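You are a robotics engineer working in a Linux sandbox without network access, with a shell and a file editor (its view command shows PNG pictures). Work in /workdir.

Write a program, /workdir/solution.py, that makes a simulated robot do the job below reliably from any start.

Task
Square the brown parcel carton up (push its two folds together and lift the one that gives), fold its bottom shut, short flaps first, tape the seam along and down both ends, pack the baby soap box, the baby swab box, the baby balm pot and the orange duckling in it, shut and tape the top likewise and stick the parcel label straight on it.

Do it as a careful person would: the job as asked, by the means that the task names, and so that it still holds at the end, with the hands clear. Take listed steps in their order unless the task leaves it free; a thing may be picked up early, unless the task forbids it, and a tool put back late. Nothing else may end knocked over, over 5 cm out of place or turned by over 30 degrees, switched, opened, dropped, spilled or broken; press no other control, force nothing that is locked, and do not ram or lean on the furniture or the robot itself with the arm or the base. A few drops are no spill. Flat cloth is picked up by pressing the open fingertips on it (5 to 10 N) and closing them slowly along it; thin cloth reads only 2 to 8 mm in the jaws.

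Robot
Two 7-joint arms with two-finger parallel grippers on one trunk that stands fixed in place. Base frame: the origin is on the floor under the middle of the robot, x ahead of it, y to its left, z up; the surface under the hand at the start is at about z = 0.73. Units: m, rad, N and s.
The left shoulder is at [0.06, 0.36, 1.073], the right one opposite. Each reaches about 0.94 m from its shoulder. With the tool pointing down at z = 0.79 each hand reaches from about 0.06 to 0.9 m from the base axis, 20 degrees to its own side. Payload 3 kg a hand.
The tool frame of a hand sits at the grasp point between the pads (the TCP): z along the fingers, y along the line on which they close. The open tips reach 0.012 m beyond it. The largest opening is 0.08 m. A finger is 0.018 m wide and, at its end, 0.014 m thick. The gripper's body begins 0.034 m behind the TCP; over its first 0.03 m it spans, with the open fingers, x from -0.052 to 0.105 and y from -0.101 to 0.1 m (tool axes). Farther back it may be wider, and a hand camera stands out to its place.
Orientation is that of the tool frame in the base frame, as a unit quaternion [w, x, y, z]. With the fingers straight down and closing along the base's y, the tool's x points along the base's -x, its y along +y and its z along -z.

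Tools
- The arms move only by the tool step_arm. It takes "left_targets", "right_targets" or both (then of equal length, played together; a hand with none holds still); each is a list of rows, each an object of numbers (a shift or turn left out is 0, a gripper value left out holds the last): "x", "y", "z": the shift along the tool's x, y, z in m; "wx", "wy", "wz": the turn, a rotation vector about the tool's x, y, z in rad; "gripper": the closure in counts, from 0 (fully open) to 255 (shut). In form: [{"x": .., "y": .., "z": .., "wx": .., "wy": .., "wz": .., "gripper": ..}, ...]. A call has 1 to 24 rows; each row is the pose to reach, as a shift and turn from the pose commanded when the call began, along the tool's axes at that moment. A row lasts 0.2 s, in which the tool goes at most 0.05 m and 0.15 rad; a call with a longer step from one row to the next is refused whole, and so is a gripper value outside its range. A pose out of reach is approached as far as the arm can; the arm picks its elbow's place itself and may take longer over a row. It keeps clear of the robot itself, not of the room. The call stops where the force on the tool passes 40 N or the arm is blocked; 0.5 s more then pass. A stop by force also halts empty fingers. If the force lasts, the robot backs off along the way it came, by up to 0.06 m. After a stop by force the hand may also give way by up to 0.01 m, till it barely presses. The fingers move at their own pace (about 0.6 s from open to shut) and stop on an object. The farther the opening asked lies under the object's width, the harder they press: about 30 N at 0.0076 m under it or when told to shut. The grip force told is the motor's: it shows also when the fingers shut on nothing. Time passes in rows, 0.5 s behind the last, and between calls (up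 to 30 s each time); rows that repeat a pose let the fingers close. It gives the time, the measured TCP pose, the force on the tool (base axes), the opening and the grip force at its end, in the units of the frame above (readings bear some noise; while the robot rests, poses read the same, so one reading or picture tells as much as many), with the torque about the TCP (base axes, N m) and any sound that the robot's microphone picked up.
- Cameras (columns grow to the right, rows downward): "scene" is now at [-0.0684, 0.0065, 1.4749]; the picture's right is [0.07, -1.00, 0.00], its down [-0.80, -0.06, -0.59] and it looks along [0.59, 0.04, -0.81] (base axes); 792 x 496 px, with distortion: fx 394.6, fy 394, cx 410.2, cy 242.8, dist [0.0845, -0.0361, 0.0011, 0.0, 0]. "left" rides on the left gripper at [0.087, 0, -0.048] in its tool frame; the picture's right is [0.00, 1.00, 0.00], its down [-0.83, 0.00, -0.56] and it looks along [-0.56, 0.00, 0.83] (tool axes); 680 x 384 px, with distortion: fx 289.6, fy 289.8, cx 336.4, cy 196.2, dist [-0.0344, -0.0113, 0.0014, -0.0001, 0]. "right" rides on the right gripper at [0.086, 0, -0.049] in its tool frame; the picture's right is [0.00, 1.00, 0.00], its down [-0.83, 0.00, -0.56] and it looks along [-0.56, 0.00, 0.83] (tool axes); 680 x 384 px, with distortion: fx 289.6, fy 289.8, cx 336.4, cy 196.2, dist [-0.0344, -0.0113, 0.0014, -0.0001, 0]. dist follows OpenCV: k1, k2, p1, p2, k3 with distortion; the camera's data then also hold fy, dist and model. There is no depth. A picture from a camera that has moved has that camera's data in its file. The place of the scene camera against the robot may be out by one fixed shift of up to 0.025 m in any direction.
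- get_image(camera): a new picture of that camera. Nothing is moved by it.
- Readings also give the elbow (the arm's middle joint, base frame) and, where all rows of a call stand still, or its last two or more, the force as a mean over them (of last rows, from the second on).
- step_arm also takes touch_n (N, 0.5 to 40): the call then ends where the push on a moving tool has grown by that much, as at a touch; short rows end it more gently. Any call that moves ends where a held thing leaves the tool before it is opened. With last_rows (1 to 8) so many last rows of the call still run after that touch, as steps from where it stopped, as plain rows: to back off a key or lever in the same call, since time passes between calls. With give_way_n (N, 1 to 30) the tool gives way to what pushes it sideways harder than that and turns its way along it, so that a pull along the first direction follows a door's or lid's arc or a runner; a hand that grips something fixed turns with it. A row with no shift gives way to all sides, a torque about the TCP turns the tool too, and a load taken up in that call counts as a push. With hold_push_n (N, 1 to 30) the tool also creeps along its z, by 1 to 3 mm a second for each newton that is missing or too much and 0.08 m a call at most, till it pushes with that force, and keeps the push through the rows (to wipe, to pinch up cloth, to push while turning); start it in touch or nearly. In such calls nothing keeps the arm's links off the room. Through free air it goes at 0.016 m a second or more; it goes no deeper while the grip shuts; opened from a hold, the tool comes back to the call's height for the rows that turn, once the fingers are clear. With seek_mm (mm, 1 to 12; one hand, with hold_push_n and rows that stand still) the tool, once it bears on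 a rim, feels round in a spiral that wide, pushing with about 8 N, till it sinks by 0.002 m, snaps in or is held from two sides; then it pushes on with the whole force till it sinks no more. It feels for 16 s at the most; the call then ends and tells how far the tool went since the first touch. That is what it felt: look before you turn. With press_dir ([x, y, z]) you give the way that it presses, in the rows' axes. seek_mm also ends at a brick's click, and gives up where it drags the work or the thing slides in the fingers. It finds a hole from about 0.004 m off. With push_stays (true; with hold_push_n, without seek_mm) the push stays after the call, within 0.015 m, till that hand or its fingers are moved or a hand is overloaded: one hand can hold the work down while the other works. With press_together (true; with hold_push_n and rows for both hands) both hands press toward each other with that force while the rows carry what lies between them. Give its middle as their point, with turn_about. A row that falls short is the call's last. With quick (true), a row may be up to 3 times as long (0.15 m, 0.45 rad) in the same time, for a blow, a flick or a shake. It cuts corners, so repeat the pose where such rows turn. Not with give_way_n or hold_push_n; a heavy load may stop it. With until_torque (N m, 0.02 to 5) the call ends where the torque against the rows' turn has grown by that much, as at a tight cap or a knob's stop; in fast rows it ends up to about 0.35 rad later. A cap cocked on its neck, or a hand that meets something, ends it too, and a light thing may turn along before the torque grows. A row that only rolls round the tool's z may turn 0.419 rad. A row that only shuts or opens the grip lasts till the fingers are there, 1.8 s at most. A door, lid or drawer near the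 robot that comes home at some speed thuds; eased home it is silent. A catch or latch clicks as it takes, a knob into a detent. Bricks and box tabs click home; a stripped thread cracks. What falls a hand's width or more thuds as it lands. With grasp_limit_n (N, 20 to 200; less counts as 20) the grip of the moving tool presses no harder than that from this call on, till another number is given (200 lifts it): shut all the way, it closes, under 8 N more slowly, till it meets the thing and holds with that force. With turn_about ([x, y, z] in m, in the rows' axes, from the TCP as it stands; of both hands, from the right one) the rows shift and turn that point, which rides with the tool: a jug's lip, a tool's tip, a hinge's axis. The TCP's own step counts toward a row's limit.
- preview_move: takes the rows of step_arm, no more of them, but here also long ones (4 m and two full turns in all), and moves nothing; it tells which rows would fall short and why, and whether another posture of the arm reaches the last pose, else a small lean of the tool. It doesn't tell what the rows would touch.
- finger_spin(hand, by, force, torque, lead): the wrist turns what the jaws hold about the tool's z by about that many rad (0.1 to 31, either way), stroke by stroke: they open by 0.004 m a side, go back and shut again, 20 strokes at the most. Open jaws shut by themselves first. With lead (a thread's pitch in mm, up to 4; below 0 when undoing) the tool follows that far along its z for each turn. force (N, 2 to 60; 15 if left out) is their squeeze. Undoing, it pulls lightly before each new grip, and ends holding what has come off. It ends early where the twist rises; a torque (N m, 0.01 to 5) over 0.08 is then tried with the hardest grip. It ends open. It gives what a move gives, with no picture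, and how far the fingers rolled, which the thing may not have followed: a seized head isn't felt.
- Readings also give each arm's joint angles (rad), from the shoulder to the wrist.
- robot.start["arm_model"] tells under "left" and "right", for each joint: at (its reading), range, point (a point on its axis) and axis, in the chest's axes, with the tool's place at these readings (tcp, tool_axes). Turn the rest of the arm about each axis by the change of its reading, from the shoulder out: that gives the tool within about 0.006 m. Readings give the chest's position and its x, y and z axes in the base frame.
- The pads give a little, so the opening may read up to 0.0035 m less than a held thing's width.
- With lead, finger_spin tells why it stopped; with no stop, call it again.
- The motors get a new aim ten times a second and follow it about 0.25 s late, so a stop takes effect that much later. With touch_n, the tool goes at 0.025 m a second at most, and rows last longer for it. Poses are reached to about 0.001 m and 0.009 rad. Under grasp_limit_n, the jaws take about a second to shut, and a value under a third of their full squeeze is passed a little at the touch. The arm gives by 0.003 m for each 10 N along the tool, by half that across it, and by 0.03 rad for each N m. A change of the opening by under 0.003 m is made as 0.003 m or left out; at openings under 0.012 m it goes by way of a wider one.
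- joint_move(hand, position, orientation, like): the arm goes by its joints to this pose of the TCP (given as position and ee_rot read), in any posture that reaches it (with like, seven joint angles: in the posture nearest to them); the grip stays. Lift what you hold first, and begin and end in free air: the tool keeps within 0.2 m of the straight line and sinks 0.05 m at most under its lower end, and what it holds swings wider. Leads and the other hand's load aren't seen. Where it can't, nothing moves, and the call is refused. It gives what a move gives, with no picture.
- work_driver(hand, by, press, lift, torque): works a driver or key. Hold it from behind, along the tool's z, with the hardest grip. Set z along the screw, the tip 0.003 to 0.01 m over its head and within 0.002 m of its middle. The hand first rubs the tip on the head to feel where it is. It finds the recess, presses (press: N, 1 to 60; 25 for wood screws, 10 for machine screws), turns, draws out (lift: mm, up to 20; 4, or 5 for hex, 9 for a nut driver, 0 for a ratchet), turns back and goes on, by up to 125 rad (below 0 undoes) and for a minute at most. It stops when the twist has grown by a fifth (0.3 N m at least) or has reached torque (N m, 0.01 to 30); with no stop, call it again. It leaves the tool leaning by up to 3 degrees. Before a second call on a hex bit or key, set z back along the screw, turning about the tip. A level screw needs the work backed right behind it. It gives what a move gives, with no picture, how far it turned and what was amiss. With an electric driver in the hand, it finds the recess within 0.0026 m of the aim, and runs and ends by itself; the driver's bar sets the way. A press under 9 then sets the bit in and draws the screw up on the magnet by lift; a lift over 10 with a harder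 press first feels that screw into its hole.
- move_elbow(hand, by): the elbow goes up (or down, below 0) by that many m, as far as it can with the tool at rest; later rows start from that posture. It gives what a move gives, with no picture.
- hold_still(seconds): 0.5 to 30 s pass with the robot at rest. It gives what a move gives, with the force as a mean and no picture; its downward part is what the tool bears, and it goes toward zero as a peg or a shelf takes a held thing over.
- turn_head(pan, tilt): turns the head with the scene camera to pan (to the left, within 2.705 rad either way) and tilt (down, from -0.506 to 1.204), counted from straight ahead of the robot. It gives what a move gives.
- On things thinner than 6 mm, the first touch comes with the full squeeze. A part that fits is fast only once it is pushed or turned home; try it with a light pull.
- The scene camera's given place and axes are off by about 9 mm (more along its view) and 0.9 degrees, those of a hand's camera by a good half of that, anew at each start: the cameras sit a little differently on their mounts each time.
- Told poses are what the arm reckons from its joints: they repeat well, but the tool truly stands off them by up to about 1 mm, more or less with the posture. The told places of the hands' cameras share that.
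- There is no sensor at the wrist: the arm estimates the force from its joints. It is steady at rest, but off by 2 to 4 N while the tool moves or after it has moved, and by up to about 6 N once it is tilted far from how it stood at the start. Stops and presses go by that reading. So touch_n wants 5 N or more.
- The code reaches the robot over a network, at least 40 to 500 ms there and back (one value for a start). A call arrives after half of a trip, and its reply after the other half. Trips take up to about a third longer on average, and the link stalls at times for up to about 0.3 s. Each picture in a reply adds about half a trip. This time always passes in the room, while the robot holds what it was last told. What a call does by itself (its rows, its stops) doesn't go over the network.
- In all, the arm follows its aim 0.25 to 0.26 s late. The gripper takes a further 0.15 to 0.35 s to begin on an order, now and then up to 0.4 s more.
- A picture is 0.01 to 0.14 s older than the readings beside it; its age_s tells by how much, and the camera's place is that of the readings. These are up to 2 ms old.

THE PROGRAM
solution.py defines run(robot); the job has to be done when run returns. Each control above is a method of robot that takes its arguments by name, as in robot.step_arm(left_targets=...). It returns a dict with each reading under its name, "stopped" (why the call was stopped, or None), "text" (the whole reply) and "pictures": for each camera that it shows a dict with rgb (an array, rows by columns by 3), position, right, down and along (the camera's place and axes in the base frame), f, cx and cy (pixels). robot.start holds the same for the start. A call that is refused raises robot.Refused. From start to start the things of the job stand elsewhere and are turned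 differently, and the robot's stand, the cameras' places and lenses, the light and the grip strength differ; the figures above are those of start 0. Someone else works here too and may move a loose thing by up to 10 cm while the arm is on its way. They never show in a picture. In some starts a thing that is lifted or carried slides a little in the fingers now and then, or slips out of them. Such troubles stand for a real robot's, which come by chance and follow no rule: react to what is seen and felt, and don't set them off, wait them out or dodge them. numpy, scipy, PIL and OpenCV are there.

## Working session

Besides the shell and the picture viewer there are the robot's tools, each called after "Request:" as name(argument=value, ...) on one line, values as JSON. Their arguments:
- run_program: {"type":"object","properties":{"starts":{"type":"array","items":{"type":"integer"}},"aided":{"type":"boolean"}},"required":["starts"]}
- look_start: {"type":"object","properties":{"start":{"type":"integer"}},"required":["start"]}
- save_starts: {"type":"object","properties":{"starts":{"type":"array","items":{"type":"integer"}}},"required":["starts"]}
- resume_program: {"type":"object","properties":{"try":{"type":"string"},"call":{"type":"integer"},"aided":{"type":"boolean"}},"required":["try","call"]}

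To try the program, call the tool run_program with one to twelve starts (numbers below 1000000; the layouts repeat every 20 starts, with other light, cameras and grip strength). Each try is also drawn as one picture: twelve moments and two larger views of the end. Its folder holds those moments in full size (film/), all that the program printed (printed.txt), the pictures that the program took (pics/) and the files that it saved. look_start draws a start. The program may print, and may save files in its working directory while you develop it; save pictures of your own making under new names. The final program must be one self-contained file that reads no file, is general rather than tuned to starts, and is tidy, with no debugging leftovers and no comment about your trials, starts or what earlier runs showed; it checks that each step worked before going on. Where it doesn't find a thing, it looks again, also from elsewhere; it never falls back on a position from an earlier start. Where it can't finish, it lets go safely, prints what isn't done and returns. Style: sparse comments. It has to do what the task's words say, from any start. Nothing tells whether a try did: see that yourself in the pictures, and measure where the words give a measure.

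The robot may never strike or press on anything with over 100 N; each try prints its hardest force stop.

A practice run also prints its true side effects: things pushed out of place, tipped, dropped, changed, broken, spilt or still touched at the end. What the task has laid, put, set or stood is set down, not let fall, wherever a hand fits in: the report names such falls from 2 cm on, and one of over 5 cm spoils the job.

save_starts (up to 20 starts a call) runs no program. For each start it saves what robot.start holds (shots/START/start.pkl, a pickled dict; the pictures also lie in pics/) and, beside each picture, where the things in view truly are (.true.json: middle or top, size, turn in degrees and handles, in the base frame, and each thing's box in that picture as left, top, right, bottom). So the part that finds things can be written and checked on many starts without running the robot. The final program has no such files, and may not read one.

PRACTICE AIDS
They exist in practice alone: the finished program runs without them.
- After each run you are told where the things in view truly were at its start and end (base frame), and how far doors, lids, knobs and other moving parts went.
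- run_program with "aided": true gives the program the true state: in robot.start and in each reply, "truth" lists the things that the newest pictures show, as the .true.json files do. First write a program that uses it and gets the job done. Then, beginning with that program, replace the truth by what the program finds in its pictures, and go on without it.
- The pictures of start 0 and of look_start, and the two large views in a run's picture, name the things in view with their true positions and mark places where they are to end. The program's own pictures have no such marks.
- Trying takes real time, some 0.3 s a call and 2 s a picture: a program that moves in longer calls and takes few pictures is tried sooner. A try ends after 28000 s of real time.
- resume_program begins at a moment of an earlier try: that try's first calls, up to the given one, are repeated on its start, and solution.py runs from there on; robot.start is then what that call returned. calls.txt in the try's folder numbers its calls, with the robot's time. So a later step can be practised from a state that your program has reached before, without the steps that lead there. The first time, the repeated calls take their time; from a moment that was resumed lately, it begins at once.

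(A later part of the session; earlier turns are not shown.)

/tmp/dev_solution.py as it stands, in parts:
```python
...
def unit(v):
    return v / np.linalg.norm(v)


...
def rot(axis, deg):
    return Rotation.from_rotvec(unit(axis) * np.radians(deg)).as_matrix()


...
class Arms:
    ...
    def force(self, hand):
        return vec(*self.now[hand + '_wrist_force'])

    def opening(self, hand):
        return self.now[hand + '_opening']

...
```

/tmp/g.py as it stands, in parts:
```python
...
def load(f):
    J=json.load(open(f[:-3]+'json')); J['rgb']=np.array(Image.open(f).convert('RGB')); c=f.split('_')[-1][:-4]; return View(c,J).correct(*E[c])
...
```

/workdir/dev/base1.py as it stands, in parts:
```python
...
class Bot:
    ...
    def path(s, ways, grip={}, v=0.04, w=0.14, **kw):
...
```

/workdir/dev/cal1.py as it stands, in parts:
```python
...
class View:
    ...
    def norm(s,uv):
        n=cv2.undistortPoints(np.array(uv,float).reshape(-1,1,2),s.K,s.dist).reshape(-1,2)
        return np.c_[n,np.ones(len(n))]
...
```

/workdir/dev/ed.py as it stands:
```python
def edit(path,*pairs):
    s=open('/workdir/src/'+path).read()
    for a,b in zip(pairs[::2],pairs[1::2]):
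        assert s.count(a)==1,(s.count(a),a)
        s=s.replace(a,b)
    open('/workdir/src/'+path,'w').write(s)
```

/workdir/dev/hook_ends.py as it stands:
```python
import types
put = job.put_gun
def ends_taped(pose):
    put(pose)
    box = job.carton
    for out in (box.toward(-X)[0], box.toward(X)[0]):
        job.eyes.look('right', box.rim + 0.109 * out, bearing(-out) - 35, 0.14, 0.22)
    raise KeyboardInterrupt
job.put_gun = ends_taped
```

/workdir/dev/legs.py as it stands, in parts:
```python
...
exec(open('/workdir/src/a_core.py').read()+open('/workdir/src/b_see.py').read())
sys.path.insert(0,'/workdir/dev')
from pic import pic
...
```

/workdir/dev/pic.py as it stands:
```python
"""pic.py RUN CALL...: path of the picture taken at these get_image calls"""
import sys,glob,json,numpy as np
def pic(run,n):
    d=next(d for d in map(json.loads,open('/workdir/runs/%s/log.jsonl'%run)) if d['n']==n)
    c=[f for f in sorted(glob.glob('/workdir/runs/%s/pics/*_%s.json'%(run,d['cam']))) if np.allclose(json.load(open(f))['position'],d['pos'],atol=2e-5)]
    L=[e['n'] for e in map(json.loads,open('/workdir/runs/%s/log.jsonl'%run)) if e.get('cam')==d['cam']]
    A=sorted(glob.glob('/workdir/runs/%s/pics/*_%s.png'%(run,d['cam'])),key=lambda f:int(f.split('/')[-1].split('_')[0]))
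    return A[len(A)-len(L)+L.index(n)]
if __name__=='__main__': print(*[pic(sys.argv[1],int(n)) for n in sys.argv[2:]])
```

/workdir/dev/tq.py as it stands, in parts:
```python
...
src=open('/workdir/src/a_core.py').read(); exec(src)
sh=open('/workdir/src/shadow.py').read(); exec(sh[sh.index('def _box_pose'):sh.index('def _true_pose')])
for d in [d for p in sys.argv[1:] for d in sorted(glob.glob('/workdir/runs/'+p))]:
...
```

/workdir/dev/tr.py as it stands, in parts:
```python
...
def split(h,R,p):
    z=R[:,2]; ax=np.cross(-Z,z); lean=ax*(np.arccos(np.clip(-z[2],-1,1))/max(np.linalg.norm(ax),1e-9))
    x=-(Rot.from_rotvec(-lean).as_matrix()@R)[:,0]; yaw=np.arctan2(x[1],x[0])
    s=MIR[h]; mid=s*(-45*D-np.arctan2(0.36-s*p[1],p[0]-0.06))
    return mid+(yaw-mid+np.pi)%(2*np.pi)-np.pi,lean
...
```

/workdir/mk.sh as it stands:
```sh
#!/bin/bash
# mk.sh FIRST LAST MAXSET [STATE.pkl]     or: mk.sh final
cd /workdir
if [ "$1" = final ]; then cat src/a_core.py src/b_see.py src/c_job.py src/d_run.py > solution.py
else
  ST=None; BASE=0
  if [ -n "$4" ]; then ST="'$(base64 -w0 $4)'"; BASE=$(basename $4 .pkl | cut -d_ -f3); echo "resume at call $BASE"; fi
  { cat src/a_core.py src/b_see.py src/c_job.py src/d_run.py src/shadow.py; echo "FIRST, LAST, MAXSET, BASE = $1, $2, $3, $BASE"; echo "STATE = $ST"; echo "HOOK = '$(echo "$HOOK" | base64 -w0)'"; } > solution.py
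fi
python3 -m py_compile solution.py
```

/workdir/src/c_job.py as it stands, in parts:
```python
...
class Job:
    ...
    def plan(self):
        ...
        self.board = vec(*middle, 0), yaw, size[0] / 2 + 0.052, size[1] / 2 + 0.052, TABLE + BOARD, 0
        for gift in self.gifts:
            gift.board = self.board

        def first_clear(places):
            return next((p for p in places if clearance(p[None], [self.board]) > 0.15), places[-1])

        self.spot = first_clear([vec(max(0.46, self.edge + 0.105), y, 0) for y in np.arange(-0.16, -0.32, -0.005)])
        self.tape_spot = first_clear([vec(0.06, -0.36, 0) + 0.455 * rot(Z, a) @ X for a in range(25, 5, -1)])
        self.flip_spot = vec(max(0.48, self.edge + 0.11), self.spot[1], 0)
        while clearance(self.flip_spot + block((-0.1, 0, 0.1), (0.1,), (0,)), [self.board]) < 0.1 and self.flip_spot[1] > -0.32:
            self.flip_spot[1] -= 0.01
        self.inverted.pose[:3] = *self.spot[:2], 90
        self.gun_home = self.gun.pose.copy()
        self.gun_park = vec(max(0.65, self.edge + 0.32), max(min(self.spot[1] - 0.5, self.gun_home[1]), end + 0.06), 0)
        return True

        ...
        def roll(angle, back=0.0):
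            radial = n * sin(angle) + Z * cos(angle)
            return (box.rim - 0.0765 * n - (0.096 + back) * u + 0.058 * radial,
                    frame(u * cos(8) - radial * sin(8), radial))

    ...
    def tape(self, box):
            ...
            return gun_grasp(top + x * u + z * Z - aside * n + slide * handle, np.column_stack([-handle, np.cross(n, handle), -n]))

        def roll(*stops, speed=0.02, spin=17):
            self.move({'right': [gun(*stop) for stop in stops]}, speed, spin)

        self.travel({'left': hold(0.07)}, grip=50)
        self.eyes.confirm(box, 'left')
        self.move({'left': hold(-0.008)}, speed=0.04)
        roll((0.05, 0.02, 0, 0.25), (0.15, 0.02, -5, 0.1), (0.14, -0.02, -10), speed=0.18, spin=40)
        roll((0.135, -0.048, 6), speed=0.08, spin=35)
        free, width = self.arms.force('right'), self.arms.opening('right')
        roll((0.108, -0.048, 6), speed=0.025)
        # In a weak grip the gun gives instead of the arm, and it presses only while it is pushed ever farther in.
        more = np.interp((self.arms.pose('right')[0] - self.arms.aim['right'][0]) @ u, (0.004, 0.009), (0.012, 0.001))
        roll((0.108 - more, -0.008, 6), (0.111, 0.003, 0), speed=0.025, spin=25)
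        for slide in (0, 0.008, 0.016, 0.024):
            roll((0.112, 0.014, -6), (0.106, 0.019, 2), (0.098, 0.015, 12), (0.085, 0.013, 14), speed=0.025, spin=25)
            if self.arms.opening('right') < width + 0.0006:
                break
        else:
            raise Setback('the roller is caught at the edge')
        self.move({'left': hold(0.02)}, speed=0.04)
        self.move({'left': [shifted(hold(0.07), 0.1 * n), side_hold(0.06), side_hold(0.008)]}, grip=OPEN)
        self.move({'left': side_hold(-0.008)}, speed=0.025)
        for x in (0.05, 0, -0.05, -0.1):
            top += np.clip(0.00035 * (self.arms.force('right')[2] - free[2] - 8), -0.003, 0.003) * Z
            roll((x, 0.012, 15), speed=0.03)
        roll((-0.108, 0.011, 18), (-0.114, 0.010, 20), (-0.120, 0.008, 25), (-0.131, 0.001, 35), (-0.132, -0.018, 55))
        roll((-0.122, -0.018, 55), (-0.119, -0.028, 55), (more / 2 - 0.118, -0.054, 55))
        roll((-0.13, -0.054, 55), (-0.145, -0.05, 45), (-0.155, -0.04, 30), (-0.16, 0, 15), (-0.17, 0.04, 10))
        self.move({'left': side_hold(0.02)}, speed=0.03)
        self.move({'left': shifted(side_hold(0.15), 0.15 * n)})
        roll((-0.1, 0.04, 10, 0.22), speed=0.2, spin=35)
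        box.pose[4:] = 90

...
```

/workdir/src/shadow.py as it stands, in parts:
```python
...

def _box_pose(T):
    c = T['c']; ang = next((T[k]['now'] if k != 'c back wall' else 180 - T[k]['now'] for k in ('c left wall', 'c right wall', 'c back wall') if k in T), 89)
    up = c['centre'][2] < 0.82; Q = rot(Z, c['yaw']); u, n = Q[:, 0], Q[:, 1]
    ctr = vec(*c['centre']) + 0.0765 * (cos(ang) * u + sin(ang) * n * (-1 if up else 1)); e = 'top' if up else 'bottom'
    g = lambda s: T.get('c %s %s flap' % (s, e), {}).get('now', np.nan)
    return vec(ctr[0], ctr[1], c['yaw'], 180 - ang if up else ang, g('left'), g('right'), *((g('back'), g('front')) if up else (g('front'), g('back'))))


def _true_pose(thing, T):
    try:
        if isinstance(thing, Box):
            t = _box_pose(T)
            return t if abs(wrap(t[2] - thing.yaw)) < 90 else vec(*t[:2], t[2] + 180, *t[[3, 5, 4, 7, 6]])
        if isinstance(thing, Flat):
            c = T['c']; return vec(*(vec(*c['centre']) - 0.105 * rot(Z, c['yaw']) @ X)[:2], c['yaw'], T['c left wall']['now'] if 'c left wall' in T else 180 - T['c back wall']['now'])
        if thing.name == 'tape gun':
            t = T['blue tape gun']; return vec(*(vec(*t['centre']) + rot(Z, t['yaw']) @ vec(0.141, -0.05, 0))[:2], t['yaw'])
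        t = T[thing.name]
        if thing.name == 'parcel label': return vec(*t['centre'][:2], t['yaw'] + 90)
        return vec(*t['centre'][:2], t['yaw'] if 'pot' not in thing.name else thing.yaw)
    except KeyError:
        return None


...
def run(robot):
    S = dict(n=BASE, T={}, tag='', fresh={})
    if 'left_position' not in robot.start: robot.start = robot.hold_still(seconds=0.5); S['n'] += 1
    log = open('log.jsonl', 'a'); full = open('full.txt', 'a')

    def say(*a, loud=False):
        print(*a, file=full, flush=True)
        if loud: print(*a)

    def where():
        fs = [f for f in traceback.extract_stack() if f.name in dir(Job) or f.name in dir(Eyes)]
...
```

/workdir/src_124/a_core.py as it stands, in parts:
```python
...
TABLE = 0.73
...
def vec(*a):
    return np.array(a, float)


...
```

Request:
resume_program(try="125_start231", call=198, aided=true)

```text
start 231: the program ran to its end; ended at 568 s after 55 calls; force stops 0; side effects: none; picture: runs/129_start231/film.png
truly, at the start (base frame, m): baby soap box middle [0.389, 0.242, 0.754], turned -36.0 degrees; brown parcel carton inside top [0.442, -0.311, 0.808], turned 48.0 degrees; baby swab box middle [0.439, 0.113, 0.759], turned -26.0 degrees; baby balm pot middle [0.346, 0.166, 0.758], turned -120.0 degrees; orange duckling middle [0.482, 0.189, 0.761], turned 170.0 degrees; parcel label middle [0.624, 0.174, 0.805], turned -110.0 degrees; label feeder middle [0.649, 0.165, 0.767], turned -110.0 degrees; brown parcel carton left bottom flap middle [0.452, -0.36, 0.738], turned to 0.0 degrees (shut 90.0, open 0.0); brown parcel carton left wall middle [0.385, -0.3, 0.738], turned to 2.0 degrees (shut 90.0, open 0.0); brown parcel carton front bottom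 flap middle [0.475, -0.34, 0.732], turned to 0.0 degrees (shut 90.0, open 0.0); brown parcel carton back bottom flap middle [0.576, -0.229, 0.741], turned to 0.0 degrees (shut 90.0, open 0.0); brown parcel carton back wall middle [0.506, -0.166, 0.741], turned to 178.0 degrees (shut 90.0, open 0.0); brown parcel carton left top flap middle [0.319, -0.24, 0.738], turned to 0.0 degrees (shut 90.0, open 0.0); brown parcel carton front top flap middle [0.336, -0.215, 0.732], turned to 0.0 degrees (shut 90.0, open 0.0); brown parcel carton right wall middle [0.526, -0.144, 0.734], turned to 2.0 degrees (shut 90.0, open 0.0); blue tape gun middle [0.461, -0.536, 0.759], turned -3.0 degrees
truly, at the end (base frame, m): brown parcel carton middle [0.43, -0.103, 0.861], turned -150.0 degrees; baby soap box middle [0.389, 0.242, 0.754], turned -36.0 degrees; brown parcel carton inside top [0.468, -0.17, 0.911], turned -150.0 degrees; baby swab box middle [0.439, 0.113, 0.759], turned -26.0 degrees; baby balm pot middle [0.346, 0.166, 0.758], turned -120.0 degrees; orange duckling middle [0.482, 0.189, 0.761], turned 170.0 degrees; parcel label middle [0.624, 0.174, 0.805], turned -110.0 degrees; brown parcel carton left bottom flap middle [0.528, -0.136, 0.913], turned to 89.9 degrees (shut 90.0, open 0.0); brown parcel carton back bottom flap middle [0.487, -0.204, 0.917], turned to 90.2 degrees (shut 90.0, open 0.0); brown parcel carton left wall middle [0.561, -0.117, 0.861], turned to 89.6 degrees (shut 90.0, open 0.0); brown parcel carton front bottom flap middle [0.449, -0.136, 0.917], turned to 90.3 degrees (shut 90.0, open 0.0); brown parcel carton back wall middle [0.506, -0.237, 0.861], turned to 90.4 degrees (shut 90.0, open 0.0); brown parcel carton right bottom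 flap middle [0.409, -0.204, 0.913], turned to 89.9 degrees (shut 90.0, open 0.0); brown parcel carton left top flap middle [0.562, -0.117, 0.772], turned to -1.3 degrees (shut 90.0, open 0.0); brown parcel carton right wall middle [0.376, -0.223, 0.861], turned to 89.6 degrees (shut 90.0, open 0.0); parcel leaflet middle [0.825, -0.217, 0.863], turned -107.0 degrees
truly, parts that move: brown parcel carton left bottom flap turns from 90 (shut) to 0 (open) degrees: 0 at the start, 0 to 90 on the way, 89.9 at the end; brown parcel carton left wall turns from 90 (shut) to 0 (open) degrees: 2 at the start, 2 to 89.7 on the way, 89.6 at the end; brown parcel carton front bottom flap turns from 90 (shut) to 0 (open) degrees: 0 at the start, 0 to 90.3 on the way, 90.3 at the end; brown parcel carton back bottom flap turns from 90 (shut) to 0 (open) degrees: 0 at the start, 0 to 90.3 on the way, 90.2 at the end; brown parcel carton back wall turns from 90 (shut) to 0 (open) degrees: 178 at the start, 90.3 to 178 on the way, 90.4 at the end; brown parcel carton left top flap turns from 90 (shut) to 0 (open) degrees: 0 at the start, -1.3 to 0 on the way, -1.3 at the end; brown parcel carton front top flap turns from 90 (shut) to 0 (open) degrees: 0 at the start, -0.2 to 0.9 on the way, 0.6 at the end; brown parcel carton right wall turns from 90 (shut) to 0 (open) degrees: 2 at the start, 2 to 89.7 on the way, 89.6 at the end
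```

```bash
cd /workdir && python3 dev/tp.py 9 '129_*' | tr '|' '\n'; python3 dev/ez.py 129_start231
```

```text
start231 
 220 r 141.2 -2.1 -20.0 F 0 0 c -0.4 op 22.1 [20.3] 
 221 r 134.3 -2.4 -47.4 F -0 -1 c -0.1 op 22.1 [20.0] 
 222 r 112.2 -2.3 -47.0 F 4 1 c -0.1 op 22.6 [20.3] 
 223 r 112.7 -2.3 3.2 F 1 0 c -0.1 op 22.6 [20.3] 
 224 r 88.8 -1.7 15.5 F -0 10 c -0.1 op 22.1 [20.1] 
 225 r 86.0 -1.9 15.7 F 1 10 c -0.1 op 22.1 [19.5] 
 226 r 85.6 -2.2 15.6 F 0 11 c -0.1 op 22.1 [19.9] 
 227 r 85.6 -2.3 15.6 F 0 10 c -0.1 op 22.1 [19.6] 
 228 r 85.9 -2.3 15.8 F 0 10 c -0.6 op 22.1 [19.8]
```

View /tmp/ez.png

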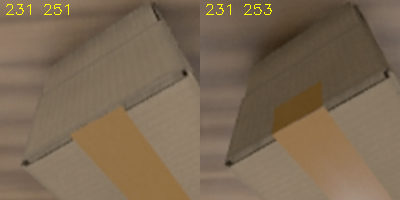

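```bash
cd /workdir && python3 dev/tp.py 40 '128_*' '129_*' | tr '|' '\n' | awk '$3<-90 || /start/'; python3 - <<'EOF'
import json
L=[json.loads(l) for l in open('/workdir/runs/129_start231/log.jsonl')]
for e in L:
    if 232<=e['n']<=237: print(e['n'],e['tool']['right'][0],e['tool']['right'][2])
EOF
python3 -c "
import pickle
s=pickle.load(open('/workdir/shots/0/start.pkl','rb'))
for j in s['arm_model']['right']['joints'] if 'joints' in s['arm_model']['right'] else [s['arm_model']['right']]: print(j)
" | cut -c1-400; ls runs/129_start231/film
```

```text
start231 
 231 r -98.2 -0.9 15.8 F 2 9 c -0.7 op 22.1 [20.3] 
 232 r -127.9 -1.3 4.1 F 2 0 c -0.7 op 22.1 [19.7] 
 233 r -132.8 0.4 -16.6 F 2 0 c 0.1 op 22.1 [20.0] 
 234 r -114.8 0.3 -54.1 F -4 2 c 0.1 op 23.4 [19.9] 
 235 r -155.8 -0.3 -38.3 F -1 -0 c 0.1 op 23.1 [19.8] 
 236 r -166.0 -0.1 26.9 F 1 -2 c 0.1 op 22.1 [20.0]
start231 
 232 r -99.1 1.0 15.8 F 2 8 c 0.3 op 22.1 [20.1] 
 233 r -129.4 0.9 4.3 F 1 0 c 0.1 op 22.1 [20.1] 
 234 r -132.6 0.4 -15.1 F -0 1 c 0.1 op 22.1 [19.8] 
 235 r -114.8 0.2 -52.7 F -4 1 c 0.1 op 23.4 [20.3] 
 236 r -155.9 0.6 -37.1 F -1 -1 c 0.1 op 22.9 [19.6] 
 237 r -167.0 1.2 28.3 F -1 -2 c 0.1 op 22.1 [19.9]
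232 [0.3685, -0.2275, 1.1176] [-0.171, -0.333, 0.003, 2.532, 0.955, 1.838, 0.48]
233 [0.2968, -0.2686, 1.0935] [-0.236, -0.527, -0.134, 2.77, 0.852, 1.866, 0.126]
234 [0.2419, -0.3009, 1.0345] [-0.293, -0.511, -0.33, 2.946, 0.689, 1.824, -0.424]
235 [0.2584, -0.2913, 0.9982] [-0.229, -0.349, -0.307, 2.93, 0.757, 1.716, -0.52]
236 [0.28, -0.2786, 1.0547] [-0.234, -0.483, -0.169, 2.829, 0.782, 1.81, 0.07]
237 [0.3194, -0.2556, 1.1307] [-0.197, -0.482, -0.075, 2.621, 0.859, 1.93, 0.546]
{'at': [0.51766, -0.06964, 0.08133, 2.26125, 0.00593, 0.95016, 0.59446], 'range': [[-2.86234, 2.86234], [-1.72788, 1.72788], [-2.86234, 2.86234], [0.10472, 3.03687], [-2.86234, 2.86234], [-0.57596, 3.12414], [-3.64774, 2.07694]], 'point': [[0.06, -0.36, 0.0], [0.06, -0.36, 0.0], [0.0409, -0.3709, 0.3152], [0.1089, -0.3245, 0.321], [0.407, -0.1221, 0.1646], [0.407, -0.1221, 0.1646], [0.4798, -0.072
00_425s.png
01_450s.png
02_450s.png
03_476s.png
04_476s.png
05_502s.png
06_502s.png
07_533s.png
08_533s.png
09_562s.png
10_562s.png
11_568s.png
```

```bash
cd /workdir && grep -h "plan {" runs/0[89]*/full.txt runs/1*/full.txt | sed "s/.*'edge': \([0-9.]*\).*'tape_spot': \(\[[^]]*\]\).*/\2/" | sort | uniq -c | sort -k2 | head -20; cat > /tmp/e.py <<'EOF'
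import sys; sys.path.insert(0,'/workdir/dev')
from ed import edit
edit('c_job.py', "0.455 * rot(Z, a)", "0.475 * rot(Z, a)",
"(-0.131, 0.001, 35), (-0.132, -0.018, 55))", "(-0.131, 0.001, 35), (-0.132, -0.018, 55), (-0.128, -0.018, 66))",
"roll((-0.122, -0.018, 55), (-0.119, -0.028, 55), (more / 2 - 0.118, -0.054, 55))", "roll((-0.122, -0.018, 66), (-0.119, -0.028, 66), (more / 2 - 0.118, -0.054, 66))",
"roll((-0.13, -0.054, 55), (-0.145", "roll((-0.13, -0.054, 60), (-0.145")
EOF
python3 /tmp/e.py
HOOK="$(cat dev/hook_ends.py; echo 'job.tape_spot = vec(0.06,-0.36,0)+0.475*rot(Z,25)@X')" ./mk.sh 4 4 3 runs/125_start231/state_4_198.pkl
```

```text
     45 [0.472, -0.168, 0.0]
      3 [0.479, -0.182, 0.0]
      2 [0.485, -0.197, 0.0]
      2 [0.495, -0.227, 0.0]
      2 [0.497, -0.235, 0.0]
resume at call 198
```

Request:
resume_program(try="125_start231", call=198, aided=true)

```text
start 231: the program ran to its end; ended at 617 s after 75 calls; force stops 0; side effects: none; picture: runs/130_start231/film.png
truly, at the start (base frame, m): baby soap box middle [0.389, 0.242, 0.754], turned -36.0 degrees; brown parcel carton inside top [0.442, -0.311, 0.808], turned 48.0 degrees; baby swab box middle [0.439, 0.113, 0.759], turned -26.0 degrees; baby balm pot middle [0.346, 0.166, 0.758], turned -120.0 degrees; orange duckling middle [0.482, 0.189, 0.761], turned 170.0 degrees; parcel label middle [0.624, 0.174, 0.805], turned -110.0 degrees; label feeder middle [0.649, 0.165, 0.767], turned -110.0 degrees; brown parcel carton left bottom flap middle [0.452, -0.36, 0.738], turned to 0.0 degrees (shut 90.0, open 0.0); brown parcel carton left wall middle [0.385, -0.3, 0.738], turned to 2.0 degrees (shut 90.0, open 0.0); brown parcel carton front bottom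 flap middle [0.475, -0.34, 0.732], turned to 0.0 degrees (shut 90.0, open 0.0); brown parcel carton back bottom flap middle [0.576, -0.229, 0.741], turned to 0.0 degrees (shut 90.0, open 0.0); brown parcel carton back wall middle [0.506, -0.166, 0.741], turned to 178.0 degrees (shut 90.0, open 0.0); brown parcel carton left top flap middle [0.319, -0.24, 0.738], turned to 0.0 degrees (shut 90.0, open 0.0); brown parcel carton front top flap middle [0.336, -0.215, 0.732], turned to 0.0 degrees (shut 90.0, open 0.0); brown parcel carton right wall middle [0.526, -0.144, 0.734], turned to 2.0 degrees (shut 90.0, open 0.0); blue tape gun middle [0.461, -0.536, 0.759], turned -3.0 degrees
truly, at the end (base frame, m): brown parcel carton middle [0.448, -0.094, 0.861], turned -150.0 degrees; baby soap box middle [0.389, 0.242, 0.754], turned -36.0 degrees; brown parcel carton inside top [0.486, -0.16, 0.911], turned -150.0 degrees; baby swab box middle [0.439, 0.113, 0.759], turned -26.0 degrees; baby balm pot middle [0.346, 0.166, 0.758], turned -120.0 degrees; orange duckling middle [0.482, 0.189, 0.761], turned 170.0 degrees; parcel label middle [0.624, 0.174, 0.805], turned -110.0 degrees; brown parcel carton left bottom flap middle [0.545, -0.126, 0.913], turned to 89.7 degrees (shut 90.0, open 0.0); brown parcel carton back bottom flap middle [0.505, -0.194, 0.919], turned to 87.2 degrees (shut 90.0, open 0.0); brown parcel carton left wall middle [0.579, -0.107, 0.861], turned to 89.6 degrees (shut 90.0, open 0.0); brown parcel carton front bottom flap middle [0.467, -0.127, 0.917], turned to 89.6 degrees (shut 90.0, open 0.0); brown parcel carton back wall middle [0.524, -0.227, 0.861], turned to 90.4 degrees (shut 90.0, open 0.0); brown parcel carton right bottom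 flap middle [0.427, -0.195, 0.913], turned to 89.7 degrees (shut 90.0, open 0.0); brown parcel carton left top flap middle [0.579, -0.106, 0.772], turned to -1.3 degrees (shut 90.0, open 0.0); brown parcel carton right wall middle [0.394, -0.214, 0.861], turned to 89.6 degrees (shut 90.0, open 0.0); parcel leaflet middle [0.825, -0.217, 0.863], turned -107.0 degrees
truly, parts that move: brown parcel carton left bottom flap turns from 90 (shut) to 0 (open) degrees: 0 at the start, 0 to 90 on the way, 89.7 at the end; brown parcel carton left wall turns from 90 (shut) to 0 (open) degrees: 2 at the start, 2 to 89.7 on the way, 89.6 at the end; brown parcel carton front bottom flap turns from 90 (shut) to 0 (open) degrees: 0 at the start, 0 to 90.3 on the way, 89.6 at the end; brown parcel carton back bottom flap turns from 90 (shut) to 0 (open) degrees: 0 at the start, 0 to 87.3 on the way, 87.2 at the end; brown parcel carton back wall turns from 90 (shut) to 0 (open) degrees: 178 at the start, 90.3 to 178 on the way, 90.4 at the end; brown parcel carton left top flap turns from 90 (shut) to 0 (open) degrees: 0 at the start, -1.3 to 0 on the way, -1.3 at the end; brown parcel carton front top flap turns from 90 (shut) to 0 (open) degrees: 0 at the start, 0 to 1.5 on the way, 1 at the end; brown parcel carton right wall turns from 90 (shut) to 0 (open) degrees: 2 at the start, 2 to 89.7 on the way, 89.6 at the end
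```

```bash
cd /workdir && python3 dev/tq.py '130_*'; python3 dev/ez.py 130_start231; cat runs/130_start231/printed.txt
```

```text
130_start231|-106 -59 o22.1|-107 -59 o22.1|113 -47 o22.6|114 4 o22.6|93 15 o23.6|-49 21 o22.1|-121 -53 o22.6
```

View /tmp/ez.png

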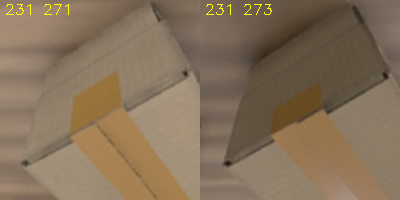

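```bash
cd /workdir && python3 dev/tp.py 22 '130_*' | tr '|' '\n'; cat > dev/fl.py <<'EOF'
"""fl.py GLOBS: long flap angles as last seen true before/after each taping pass"""
import sys,glob,json
for d in [d for p in sys.argv[1:] for d in sorted(glob.glob('/workdir/runs/'+p))]:
    try: L=[json.loads(l) for l in open(d+'/log.jsonl')]
    except OSError: continue
    T={};o=[];last=''
    for e in L:
        T.update(e['T'])
        if 'ends_taped' in e['at'] and e['m']=='get_image':
            w='top' if T['c']['centre'][2]<0.82 else 'bottom'
            s='%s %s %s'%(w,T.get('c front %s flap'%w,{}).get('now'),T.get('c back %s flap'%w,{}).get('now'))
            if s!=last: o.append(s); last=s
    print(d.split('/')[-1],*o,sep=' | ')
EOF
python3 dev/fl.py '104_*' '106_*' '109_*' '11[5-7]_*'
```

```text
start231 
 237 r 141.5 -0.4 -20.4 F 0 0 c 0.0 op 22.1 [20.8] 
 238 r 134.6 -0.8 -47.8 F 2 0 c 0.1 op 22.1 [19.8] 
 239 r 112.9 -0.7 -47.0 F 5 0 c 0.1 op 22.6 [19.9] 
 240 r 113.7 -1.2 3.7 F -0 0 c 0.1 op 22.6 [20.3] 
 241 r 93.4 -0.9 14.8 F 5 5 c 0.6 op 23.6 [20.1] 
 242 r 89.6 -1.5 14.7 F 4 4 c 0.6 op 23.8 [19.9] 
 243 r 107.3 -1.9 25.8 F -0 2 c 0.6 op 22.1 [19.7] 
 244 r 82.3 -1.7 22.2 F 1 2 c 0.6 op 22.1 [20.2] 
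 245 r 83.1 -3.0 22.2 F 1 3 c 0.1 op 22.1 [20.1] 
 246 r 83.3 -3.9 22.1 F -1 4 c 0.1 op 22.1 [20.4] 
 247 r 83.1 -2.1 22.0 F -1 2 c 0.0 op 22.1 [19.8] 
 248 r 50.7 -1.1 21.4 F 2 10 c 0.0 op 22.1 [20.2] 
 249 r 1.4 -1.3 21.6 F 1 9 c 0.0 op 22.1 [19.6] 
 250 r -49.2 -1.5 21.5 F 1 7 c 0.0 op 22.1 [19.9] 
 251 r -98.8 -1.9 21.6 F 0 10 c 0.0 op 22.1 [20.8] 
 252 r -132.2 -1.6 7.8 F -1 0 c 0.0 op 22.1 [19.9] 
 253 r -137.8 -1.1 -15.0 F 0 0 c 0.0 op 22.1 [20.0] 
 254 r -135.4 -2.6 -16.3 F 1 0 c 0.0 op 22.1 [20.3] 
 255 r -121.2 -1.5 -52.8 F -8 2 c 0.0 op 22.6 [20.0] 
 256 r -155.9 -0.9 -38.2 F -1 -0 c 0.9 op 22.6 [19.8] 
 257 r -164.6 -0.5 18.0 F -2 -3 c 0.9 op 22.1 [19.6]
104_start0 | bottom 89.0 88.8
104_start1 | bottom 90.3 90.2
104_start10
104_start12 | bottom 90.2 90.1
104_start17 | bottom 90.2 90.2
104_start19 | bottom 90.3 90.2
104_start2
104_start5 | bottom 89.7 89.6
106_start11 | bottom 89.4 89.4
106_start12 | bottom 90.2 90.1
106_start19 | bottom 90.2 90.2
106_start2 | bottom 90.2 90.2
106_start55 | bottom 90.1 90.1
106_start68
109_start212 | bottom 89.5 89.5
109_start213 | bottom 90.3 90.2 | top 90.2 90.2
109_start217 | bottom 90.2 90.2 | bottom 90.2 90.1 | bottom 90.1 90.1 | top 90.1 90.2
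115_start217 | bottom 90.2 90.2
116_start212 | top 90.1 90.2
117_start68 | bottom 90.3 90.2
```

```bash
cd /workdir && cat dev/legs.py | head -40; python3 dev/legs.py 130_start231 129_start231 109_start213 109_start217 115_start217 2>&1 | tail -30
```

```text
"""legs.py GLOBS: tape shares at the ends"""
import sys,json,glob,pickle
exec(open('/workdir/src/a_core.py').read()+open('/workdir/src/b_see.py').read())
sys.path.insert(0,'/workdir/dev')
from pic import pic
from PIL import Image
from multiprocessing import Pool
def load(f,E):
    J=json.load(open(f[:-3]+'json')); J['rgb']=np.array(Image.open(f).convert('RGB')); c=f.split('_')[-1][:-4]; return View(c,J).correct(*E[c])
def one(run):
    D='/workdir/runs/'+run; out=''
    try: L=[json.loads(l) for l in open(D+'/log.jsonl')]
    except OSError: return ''
    S=sorted((int(f.split('_')[-1][:-4]),int(f.split('_')[-2]),f) for f in glob.glob(D+'/state_*.pkl')); last=None
    for i,d in enumerate(L):
        if d['m']=='get_image' and 'ends_taped' in d['at']:
            _,k,f=[s for s in S if s[0]<d['n']][-1]; st=pickle.load(open(f,'rb'))
            if f!=last:
                box=Box(0.1865 if k==4 else 0.1135); box.pose=st['poses']['inverted' if k==4 else 'upright']
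                bv=[load(pic(run,x['n']),st['errors']) for x in [x for x in L[:i] if x['m']=='get_image' and 'find' in x['at']][-2:]]
                box.pose=box.match(bv,0.04)[0]; last=f
            v=load(pic(run,d['n']),st['errors']); e=box.toward(v.eye-box.rim)[0]
            ys=(-0.008,0,0.008)
            r=[v.share(tape_brown,box.patch((0,),ys,zs)+0.109*e) for zs in (np.linspace(-0.035,-0.012,6),(-0.01,-0.008,-0.006))]
            top=np.vstack([box.patch((0,),ys,(0.002,))+x*e for x in (0.097,0.1,0.103)])
            r+=[w.share(tape_brown,top) for w in (v,*bv)]
            if max(r[3:])<0.9 or min(r[:2])>0.9>r[2]: out+='\n%s %d %s %s %s'%(run,d['n'],d['cam'],'far' if e[0]>0 else 'near',np.round(r,2))
            else: out+='.'
    return out
with Pool(4) as P: print(''.join(P.map(one,[d.split('/')[-1] for p in sys.argv[1:] for d in sorted(glob.glob('/workdir/runs/'+p))])))

130_start231 271 right near [1. 1. 1. 0. 0.]
130_start231 273 right far [1. 1. 1. 0. 0.]
129_start231 251 right near [0. 0. 1. 0. 0.]
129_start231 253 right far [1. 1. 1. 0. 0.]...................
109_start217 854 right far [0. 0. 0. 0. 0.]
109_start217 859 left far [0. 0. 0. 0. 0.]..
```

```bash
cd /workdir && cat > dev/ll.py <<'EOF'
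"""ll.py GLOBS: rectified end walls -> /tmp/ll.png (ticks each 10 mm)"""
import sys,json,glob,pickle
exec(open('/workdir/src/a_core.py').read()+open('/workdir/src/b_see.py').read())
sh=open('/workdir/src/shadow.py').read(); exec(sh[sh.index('def _box_pose'):sh.index('def _true_pose')])
sys.path.insert(0,'/workdir/dev')
from pic import pic
o=[]
for run in [d.split('/')[-1] for p in sys.argv[1:] for d in sorted(glob.glob('/workdir/runs/'+p))]:
    try: L=[json.loads(l) for l in open('/workdir/runs/%s/log.jsonl'%run)]
    except OSError: continue
    T={}
    for d in L:
        T.update(d['T'])
        if d['m']=='get_image' and 'ends_taped' in d['at'] and d['cam']=='right':
            f=pic(run,d['n']); J=json.load(open(f[:-3]+'json')); b=_box_pose(T); u=rot(Z,b[2])@X
            rim=vec(b[0],b[1],TABLE+(0.1135 if T['c']['centre'][2]<0.82 else 0.1865)); e=vec(*J['position']); u*=np.sign((e-rim)@u); n=np.cross(Z,u)
            y,z=np.meshgrid(np.arange(-0.04,0.04,0.0006),np.arange(0.02,-0.076,-0.0006))
            P=rim+0.1085*u+y[...,None]*n+z[...,None]*Z
            q=(P-e)@np.array([J['right'],J['down'],J['along']]).T
            px=np.float32(np.array([J['cx'],J['cy']])+J['f']*q[...,:2]/q[...,2:])
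            im=np.uint8(255*(cv2.remap(cv2.imread(f),px[...,0],px[...,1],cv2.INTER_CUBIC)/255.)**0.65)
            for k in range(8): r=int((0.02+0.01*k)/0.0006); im[r:r+1,:10]=255
            cv2.putText(im,'%s %s %s'%(run[:3],run[9:],'F' if u[0]>0 else 'N'),(2,12),0,.42,(0,255,255),1); o.append(im)
C=min(8,len(o)); o+=[o[0]*0]*(-len(o)%C)
cv2.imwrite('/tmp/ll.png',np.vstack([np.hstack(o[i:i+C]) for i in range(0,len(o),C)]))
EOF
python3 dev/ll.py '130_*' '129_*' '115_*' 109_start213 '117_*' '116_*' 106_start12
```

```text
(no output)
```

View /tmp/ll.png

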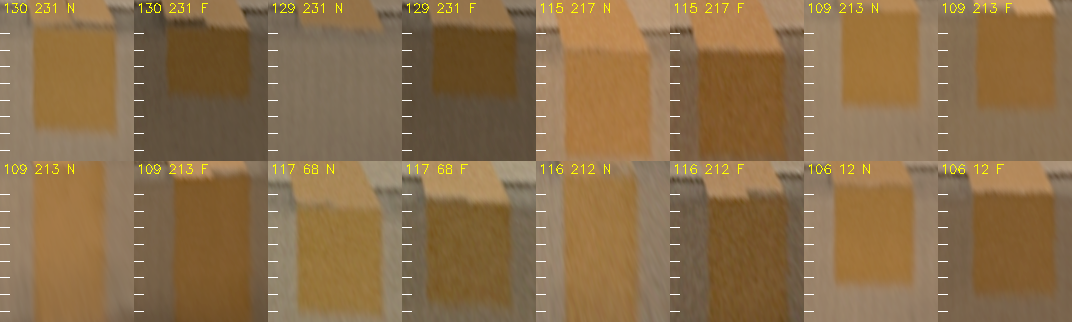

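```bash
cd /workdir && python3 - <<'EOF'
import sys,glob,json,pickle
src=open('/workdir/src/a_core.py').read(); exec(src)
for d in sorted(glob.glob('/workdir/runs/1[0123]*')):
    try: L=[json.loads(l) for l in open(d+'/log.jsonl')]
    except OSError: continue
    o=[]
    S=[e for e in L if e['m']=='step_arm' and e['at'].split('>')[-1].startswith('tape:')]
    code=open(d+'/solution.py').read().split('\n')
    for a,b in zip(S,S[1:]):
        line=code[int(b['at'].split(':')[-1])-1]
        if 'roll((0.108, -0.048' in line:
            prev=code[int(a['at'].split(':')[-1])-1]; x0=float(prev.split('((')[1].split(',')[0])
            dp=vec(*b['tool']['right'][0])-vec(*a['tool']['right'][0])
            o.append('%.1f op %.1f'%((x0-0.108-np.linalg.norm(dp[:2]))*1e3,b['tool']['right'][3]*1e3))
    if o: print(d.split('/')[-1],*o,sep=' | ')
EOF
```

```text
102_start126 | 1.2 op 22.7
104_start0 | 2.2 op 22.4
104_start1 | 2.4 op 22.4
104_start12 | 1.2 op 22.4
104_start17 | 1.7 op 22.3
104_start19 | 2.3 op 22.7
104_start5 | 2.4 op 22.1
105_start10 | 2.6 op 22.0
106_start11 | 2.9 op 22.2
106_start12 | 1.6 op 22.7
106_start19 | 2.3 op 22.4
106_start2 | 1.4 op 22.4
106_start55 | 2.1 op 22.3
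109_start212 | 2.7 op 22.3
109_start213 | 3.0 op 22.2 | 2.9 op 22.2
109_start217 | 1.1 op 22.7 | 1.0 op 22.7 | 0.4 op 22.7 | 1.2 op 22.7 | 1.5 op 22.7
115_start217 | 0.9 op 22.7
116_start212 | 1.5 op 22.5
117_start68 | 1.4 op 22.4
125_start231 | 1.2 op 22.9 | 1.2 op 22.9
128_start231 | 0.5 op 22.8
129_start231 | 1.0 op 22.6
130_start231 | 1.3 op 22.6
```

```bash
cd /workdir && python3 - <<'EOF'
s=open('src/c_job.py').read()
a=s.index("        roll((0.05, 0.02, 0, 0.25)"); b=s.index("            if self.arms.opening('right') < width")
s=s[:a]+"""        roll((0.05, 0.02, 0, 0.25), (0.15, 0.02, 0, 0.1), (0.145, -0.02, 0), speed=0.18, spin=40)
        roll((0.135, -0.05, 7), speed=0.08, spin=35)
        free, width = self.arms.force('right'), self.arms.opening('right')
        # The gun gives in the jaws: it presses on a wall only while it is pushed ever farther in.
        roll((0.109, -0.05, 7), (0.101, -0.042, 7), (0.094, -0.008, 7), (0.111, 0.003, 7), speed=0.025)
        for slide in (0, 0.008, 0.016, 0.024):
            roll((0.112, 0.014, 7), (0.106, 0.019, 11), (0.098, 0.015, 14), (0.085, 0.013, 14), speed=0.025)
"""+s[b:]
s=s.replace("roll((-0.122, -0.018, 66), (-0.119, -0.028, 66), (more / 2 - 0.118, -0.054, 66))","roll((-0.121, -0.018, 66), (-0.118, -0.028, 66), (-0.114, -0.054, 66))")
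s=s.replace("(-0.131, 0.001, 35), (-0.132, -0.018, 55), (-0.128, -0.018, 66))","(-0.131, 0.001, 35), (-0.132, -0.018, 55), (-0.128, -0.018, 66))")
open('src/c_job.py','w').write(s)
EOF
sed -n '/def tape(/,/# Packing/p' src/c_job.py | sed -n 19,50p
HOOK="$(cat dev/hook_ends.py; echo 'job.tape_spot = vec(0.06,-0.36,0)+0.475*rot(Z,25)@X')" ./mk.sh 4 4 3 runs/125_start231/state_4_198.pkl
```

```text
        self.travel({'left': hold(0.07)}, grip=50)
        self.eyes.confirm(box, 'left')
        self.move({'left': hold(-0.008)}, speed=0.04)
        roll((0.05, 0.02, 0, 0.25), (0.15, 0.02, 0, 0.1), (0.145, -0.02, 0), speed=0.18, spin=40)
        roll((0.135, -0.05, 7), speed=0.08, spin=35)
        free, width = self.arms.force('right'), self.arms.opening('right')
        # The gun gives in the jaws: it presses on a wall only while it is pushed ever farther in.
        roll((0.109, -0.05, 7), (0.101, -0.042, 7), (0.094, -0.008, 7), (0.111, 0.003, 7), speed=0.025)
        for slide in (0, 0.008, 0.016, 0.024):
            roll((0.112, 0.014, 7), (0.106, 0.019, 11), (0.098, 0.015, 14), (0.085, 0.013, 14), speed=0.025)
            if self.arms.opening('right') < width + 0.0006:
                break
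        else:
            raise Setback('the roller is caught at the edge')
        self.move({'left': hold(0.02)}, speed=0.04)
        self.move({'left': [shifted(hold(0.07), 0.1 * n), side_hold(0.06), side_hold(0.008)]}, grip=OPEN)
        self.move({'left': side_hold(-0.008)}, speed=0.025)
        for x in (0.05, 0, -0.05, -0.1):
            top += np.clip(0.00035 * (self.arms.force('right')[2] - free[2] - 8), -0.003, 0.003) * Z
            roll((x, 0.012, 15), speed=0.03)
        roll((-0.108, 0.011, 18), (-0.114, 0.010, 20), (-0.120, 0.008, 25), (-0.131, 0.001, 35), (-0.132, -0.018, 55), (-0.128, -0.018, 66))
        roll((-0.121, -0.018, 66), (-0.118, -0.028, 66), (-0.114, -0.054, 66))
        roll((-0.13, -0.054, 60), (-0.145, -0.05, 45), (-0.155, -0.04, 30), (-0.16, 0, 15), (-0.17, 0.04, 10))
        self.move({'left': side_hold(0.02)}, speed=0.03)
        self.move({'left': shifted(side_hold(0.15), 0.15 * n)})
        roll((-0.1, 0.04, 10, 0.22), speed=0.2, spin=35)
        box.pose[4:] = 90

    # Packing
resume at call 198
```

Request:
resume_program(try="125_start231", call=198, aided=true)

```text
start 231: the program ran to its end; ended at 607 s after 71 calls; force stops 0; side effects: none; picture: runs/131_start231/film.png
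truly, at the start (base frame, m): baby soap box middle [0.389, 0.242, 0.754], turned -36.0 degrees; brown parcel carton inside top [0.442, -0.311, 0.808], turned 48.0 degrees; baby swab box middle [0.439, 0.113, 0.759], turned -26.0 degrees; baby balm pot middle [0.346, 0.166, 0.758], turned -120.0 degrees; orange duckling middle [0.482, 0.189, 0.761], turned 170.0 degrees; parcel label middle [0.624, 0.174, 0.805], turned -110.0 degrees; label feeder middle [0.649, 0.165, 0.767], turned -110.0 degrees; brown parcel carton left bottom flap middle [0.452, -0.36, 0.738], turned to 0.0 degrees (shut 90.0, open 0.0); brown parcel carton left wall middle [0.385, -0.3, 0.738], turned to 2.0 degrees (shut 90.0, open 0.0); brown parcel carton front bottom flap middle [0.475, -0.34, 0.732], turned to 0.0 degrees (shut 90.0, open 0.0); brown parcel carton back bottom flap middle [0.576, -0.229, 0.741], turned to 0.0 degrees (shut 90.0, open 0.0); brown parcel carton back wall middle [0.506, -0.166, 0.741], turned to 178.0 degrees (shut 90.0, open 0.0); brown parcel carton left top flap middle [0.319, -0.24, 0.738], turned to 0.0 degrees (shut 90.0, open 0.0); brown parcel carton front top flap middle [0.336, -0.215, 0.732], turned to 0.0 degrees (shut 90.0, open 0.0); brown parcel carton right wall middle [0.526, -0.144, 0.734], turned to 2.0 degrees (shut 90.0, open 0.0); blue tape gun middle [0.461, -0.536, 0.759], turned -3.0 degrees
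truly, at the end (base frame, m): brown parcel carton middle [0.45, -0.094, 0.861], turned -150.0 degrees; baby soap box middle [0.389, 0.242, 0.754], turned -36.0 degrees; brown parcel carton inside top [0.489, -0.16, 0.911], turned -150.0 degrees; baby swab box middle [0.439, 0.113, 0.759], turned -26.0 degrees; baby balm pot middle [0.346, 0.166, 0.758], turned -120.0 degrees; orange duckling middle [0.482, 0.189, 0.761], turned 170.0 degrees; parcel label middle [0.624, 0.174, 0.805], turned -110.0 degrees; brown parcel carton left bottom flap middle [0.548, -0.126, 0.913], turned to 89.9 degrees (shut 90.0, open 0.0); brown parcel carton back bottom flap middle [0.507, -0.194, 0.917], turned to 90.2 degrees (shut 90.0, open 0.0); brown parcel carton left wall middle [0.581, -0.107, 0.861], turned to 89.6 degrees (shut 90.0, open 0.0); brown parcel carton front bottom flap middle [0.469, -0.127, 0.917], turned to 90.2 degrees (shut 90.0, open 0.0); brown parcel carton back wall middle [0.527, -0.227, 0.861], turned to 90.4 degrees (shut 90.0, open 0.0); brown parcel carton right bottom flap middle [0.429, -0.195, 0.913], turned to 89.9 degrees (shut 90.0, open 0.0); brown parcel carton left top flap middle [0.582, -0.107, 0.772], turned to -1.3 degrees (shut 90.0, open 0.0); brown parcel carton right wall middle [0.396, -0.214, 0.861], turned to 89.6 degrees (shut 90.0, open 0.0); parcel leaflet middle [0.825, -0.217, 0.863], turned -107.0 degrees
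truly, parts that move: brown parcel carton left bottom flap turns from 90 (shut) to 0 (open) degrees: 0 at the start, 0 to 90 on the way, 89.9 at the end; brown parcel carton left wall turns from 90 (shut) to 0 (open) degrees: 2 at the start, 2 to 89.7 on the way, 89.6 at the end; brown parcel carton front bottom flap turns from 90 (shut) to 0 (open) degrees: 0 at the start, 0 to 90.3 on the way, 90.2 at the end; brown parcel carton back bottom flap turns from 90 (shut) to 0 (open) degrees: 0 at the start, 0 to 90.3 on the way, 90.2 at the end; brown parcel carton back wall turns from 90 (shut) to 0 (open) degrees: 178 at the start, 90.3 to 178 on the way, 90.4 at the end; brown parcel carton left top flap turns from 90 (shut) to 0 (open) degrees: 0 at the start, -1.3 to 0 on the way, -1.3 at the end; brown parcel carton front top flap turns from 90 (shut) to 0 (open) degrees: 0 at the start, -0.1 to 1 on the way, 0.7 at the end; brown parcel carton right wall turns from 90 (shut) to 0 (open) degrees: 2 at the start, 2 to 89.7 on the way, 89.6 at the end
```

```bash
cd /workdir && python3 dev/tp.py 22 '131_*' | tr '|' '\n'; python3 dev/ll.py 131_start231; cat runs/131_start231/printed.txt
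```

```text
start231 
 237 r 145.9 -0.9 -20.5 F 0 0 c 0.0 op 22.1 [19.9] 
 238 r 134.8 -1.4 -49.7 F 0 2 c 0.1 op 22.1 [20.3] 
 239 r 112.7 -0.8 3.5 F 0 0 c 0.1 op 22.6 [20.2] 
 240 r 85.6 -1.1 16.2 F 1 10 c 0.1 op 22.1 [20.0] 
 241 r 86.1 -2.3 16.2 F 1 10 c -0.2 op 22.1 [19.8] 
 242 r 85.5 -1.5 16.2 F 0 9 c 0.1 op 22.1 [19.9] 
 243 r 85.1 -2.5 16.2 F 0 9 c 0.1 op 22.1 [20.2] 
 244 r 52.6 -0.3 16.4 F 2 10 c -0.4 op 22.1 [20.2] 
 245 r 3.0 0.5 16.2 F 2 13 c -0.4 op 22.1 [19.9] 
 246 r -47.9 0.2 16.2 F 2 10 c -0.4 op 22.1 [19.6] 
 247 r -98.6 0.3 16.3 F 2 6 c -0.4 op 22.1 [19.6] 
 248 r -127.9 -0.1 4.6 F -0 0 c -0.4 op 22.1 [19.6] 
 249 r -131.0 0.3 -16.7 F -1 1 c -0.4 op 22.1 [20.1] 
 250 r -127.4 -0.8 -16.3 F -2 -0 c -0.5 op 22.1 [19.9] 
 251 r -116.8 1.5 -53.1 F -7 3 c 0.5 op 23.2 [20.1] 
 252 r -152.7 -0.3 -41.3 F -1 -1 c 1.0 op 23.1 [19.8] 
 253 r -163.1 1.4 16.4 F -0 -2 c 0.4 op 22.1 [19.8]
```

View /tmp/ll.png

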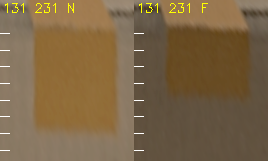

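```bash
cd /workdir && python3 - <<'EOF'
s=open('src/c_job.py').read()
s=s.replace("""        roll((-0.108, 0.011, 18), (-0.114, 0.010, 20), (-0.120, 0.008, 25), (-0.131, 0.001, 35), (-0.132, -0.018, 55), (-0.128, -0.018, 66))
        roll((-0.121, -0.018, 66), (-0.118""","""        roll((-0.108, 0.011, 18), (-0.114, 0.010, 20), (-0.120, 0.008, 25), (-0.131, 0.001, 35), (-0.132, -0.018, 55))
        roll((-0.128, -0.018, 66), (-0.121, -0.018, 66), (-0.118""")
open('src/c_job.py','w').write(s)
EOF
ls runs/109_start213 | grep -E "state_(4|12)_"; grep "plan {" runs/109_start213/full.txt; ls runs/109_start217 | grep -E "state_(4|12)_" | tr '\n' ' '; grep "plan {" runs/109_start217/full.txt
cat >> dev/hook_ends.py <<'EOF'
job.tape_spot = vec(0.06, -0.36, 0) + 0.475 * unit(job.tape_spot - vec(0.06, -0.36, 0))
EOF
```

```text
state_12_505.pkl
state_12_514.pkl
state_12_562.pkl
state_4_172.pkl
state_4_181.pkl
state_4_229.pkl
  plan {'edge': 0.236, 'spot': [0.46, -0.16, 0.0], 'tape_spot': [0.472, -0.168, 0.0], 'flip_spot': [0.48, -0.16, 0.0], 'gun_home': [0.544, -0.547, -12.551], 'gun_park': [0.65, -0.66, 0.0]}
state_12_779.pkl state_12_788.pkl state_12_836.pkl state_4_172.pkl state_4_181.pkl state_4_198.pkl state_4_246.pkl state_4_304.pkl state_4_334.pkl state_4_350.pkl state_4_405.pkl state_4_463.pkl   plan {'edge': 0.336, 'spot': [0.46, -0.16, 0.0], 'tape_spot': [0.472, -0.168, 0.0], 'flip_spot': [0.48, -0.16, 0.0], 'gun_home': [0.721, -0.396, 3.9], 'gun_park': [0.656, -0.66, 0.0]}
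```

```bash
cd /workdir && HOOK="$(cat dev/hook_ends.py)" ./mk.sh 12 12 3 runs/109_start213/state_12_505.pkl
```

```text
resume at call 505
```

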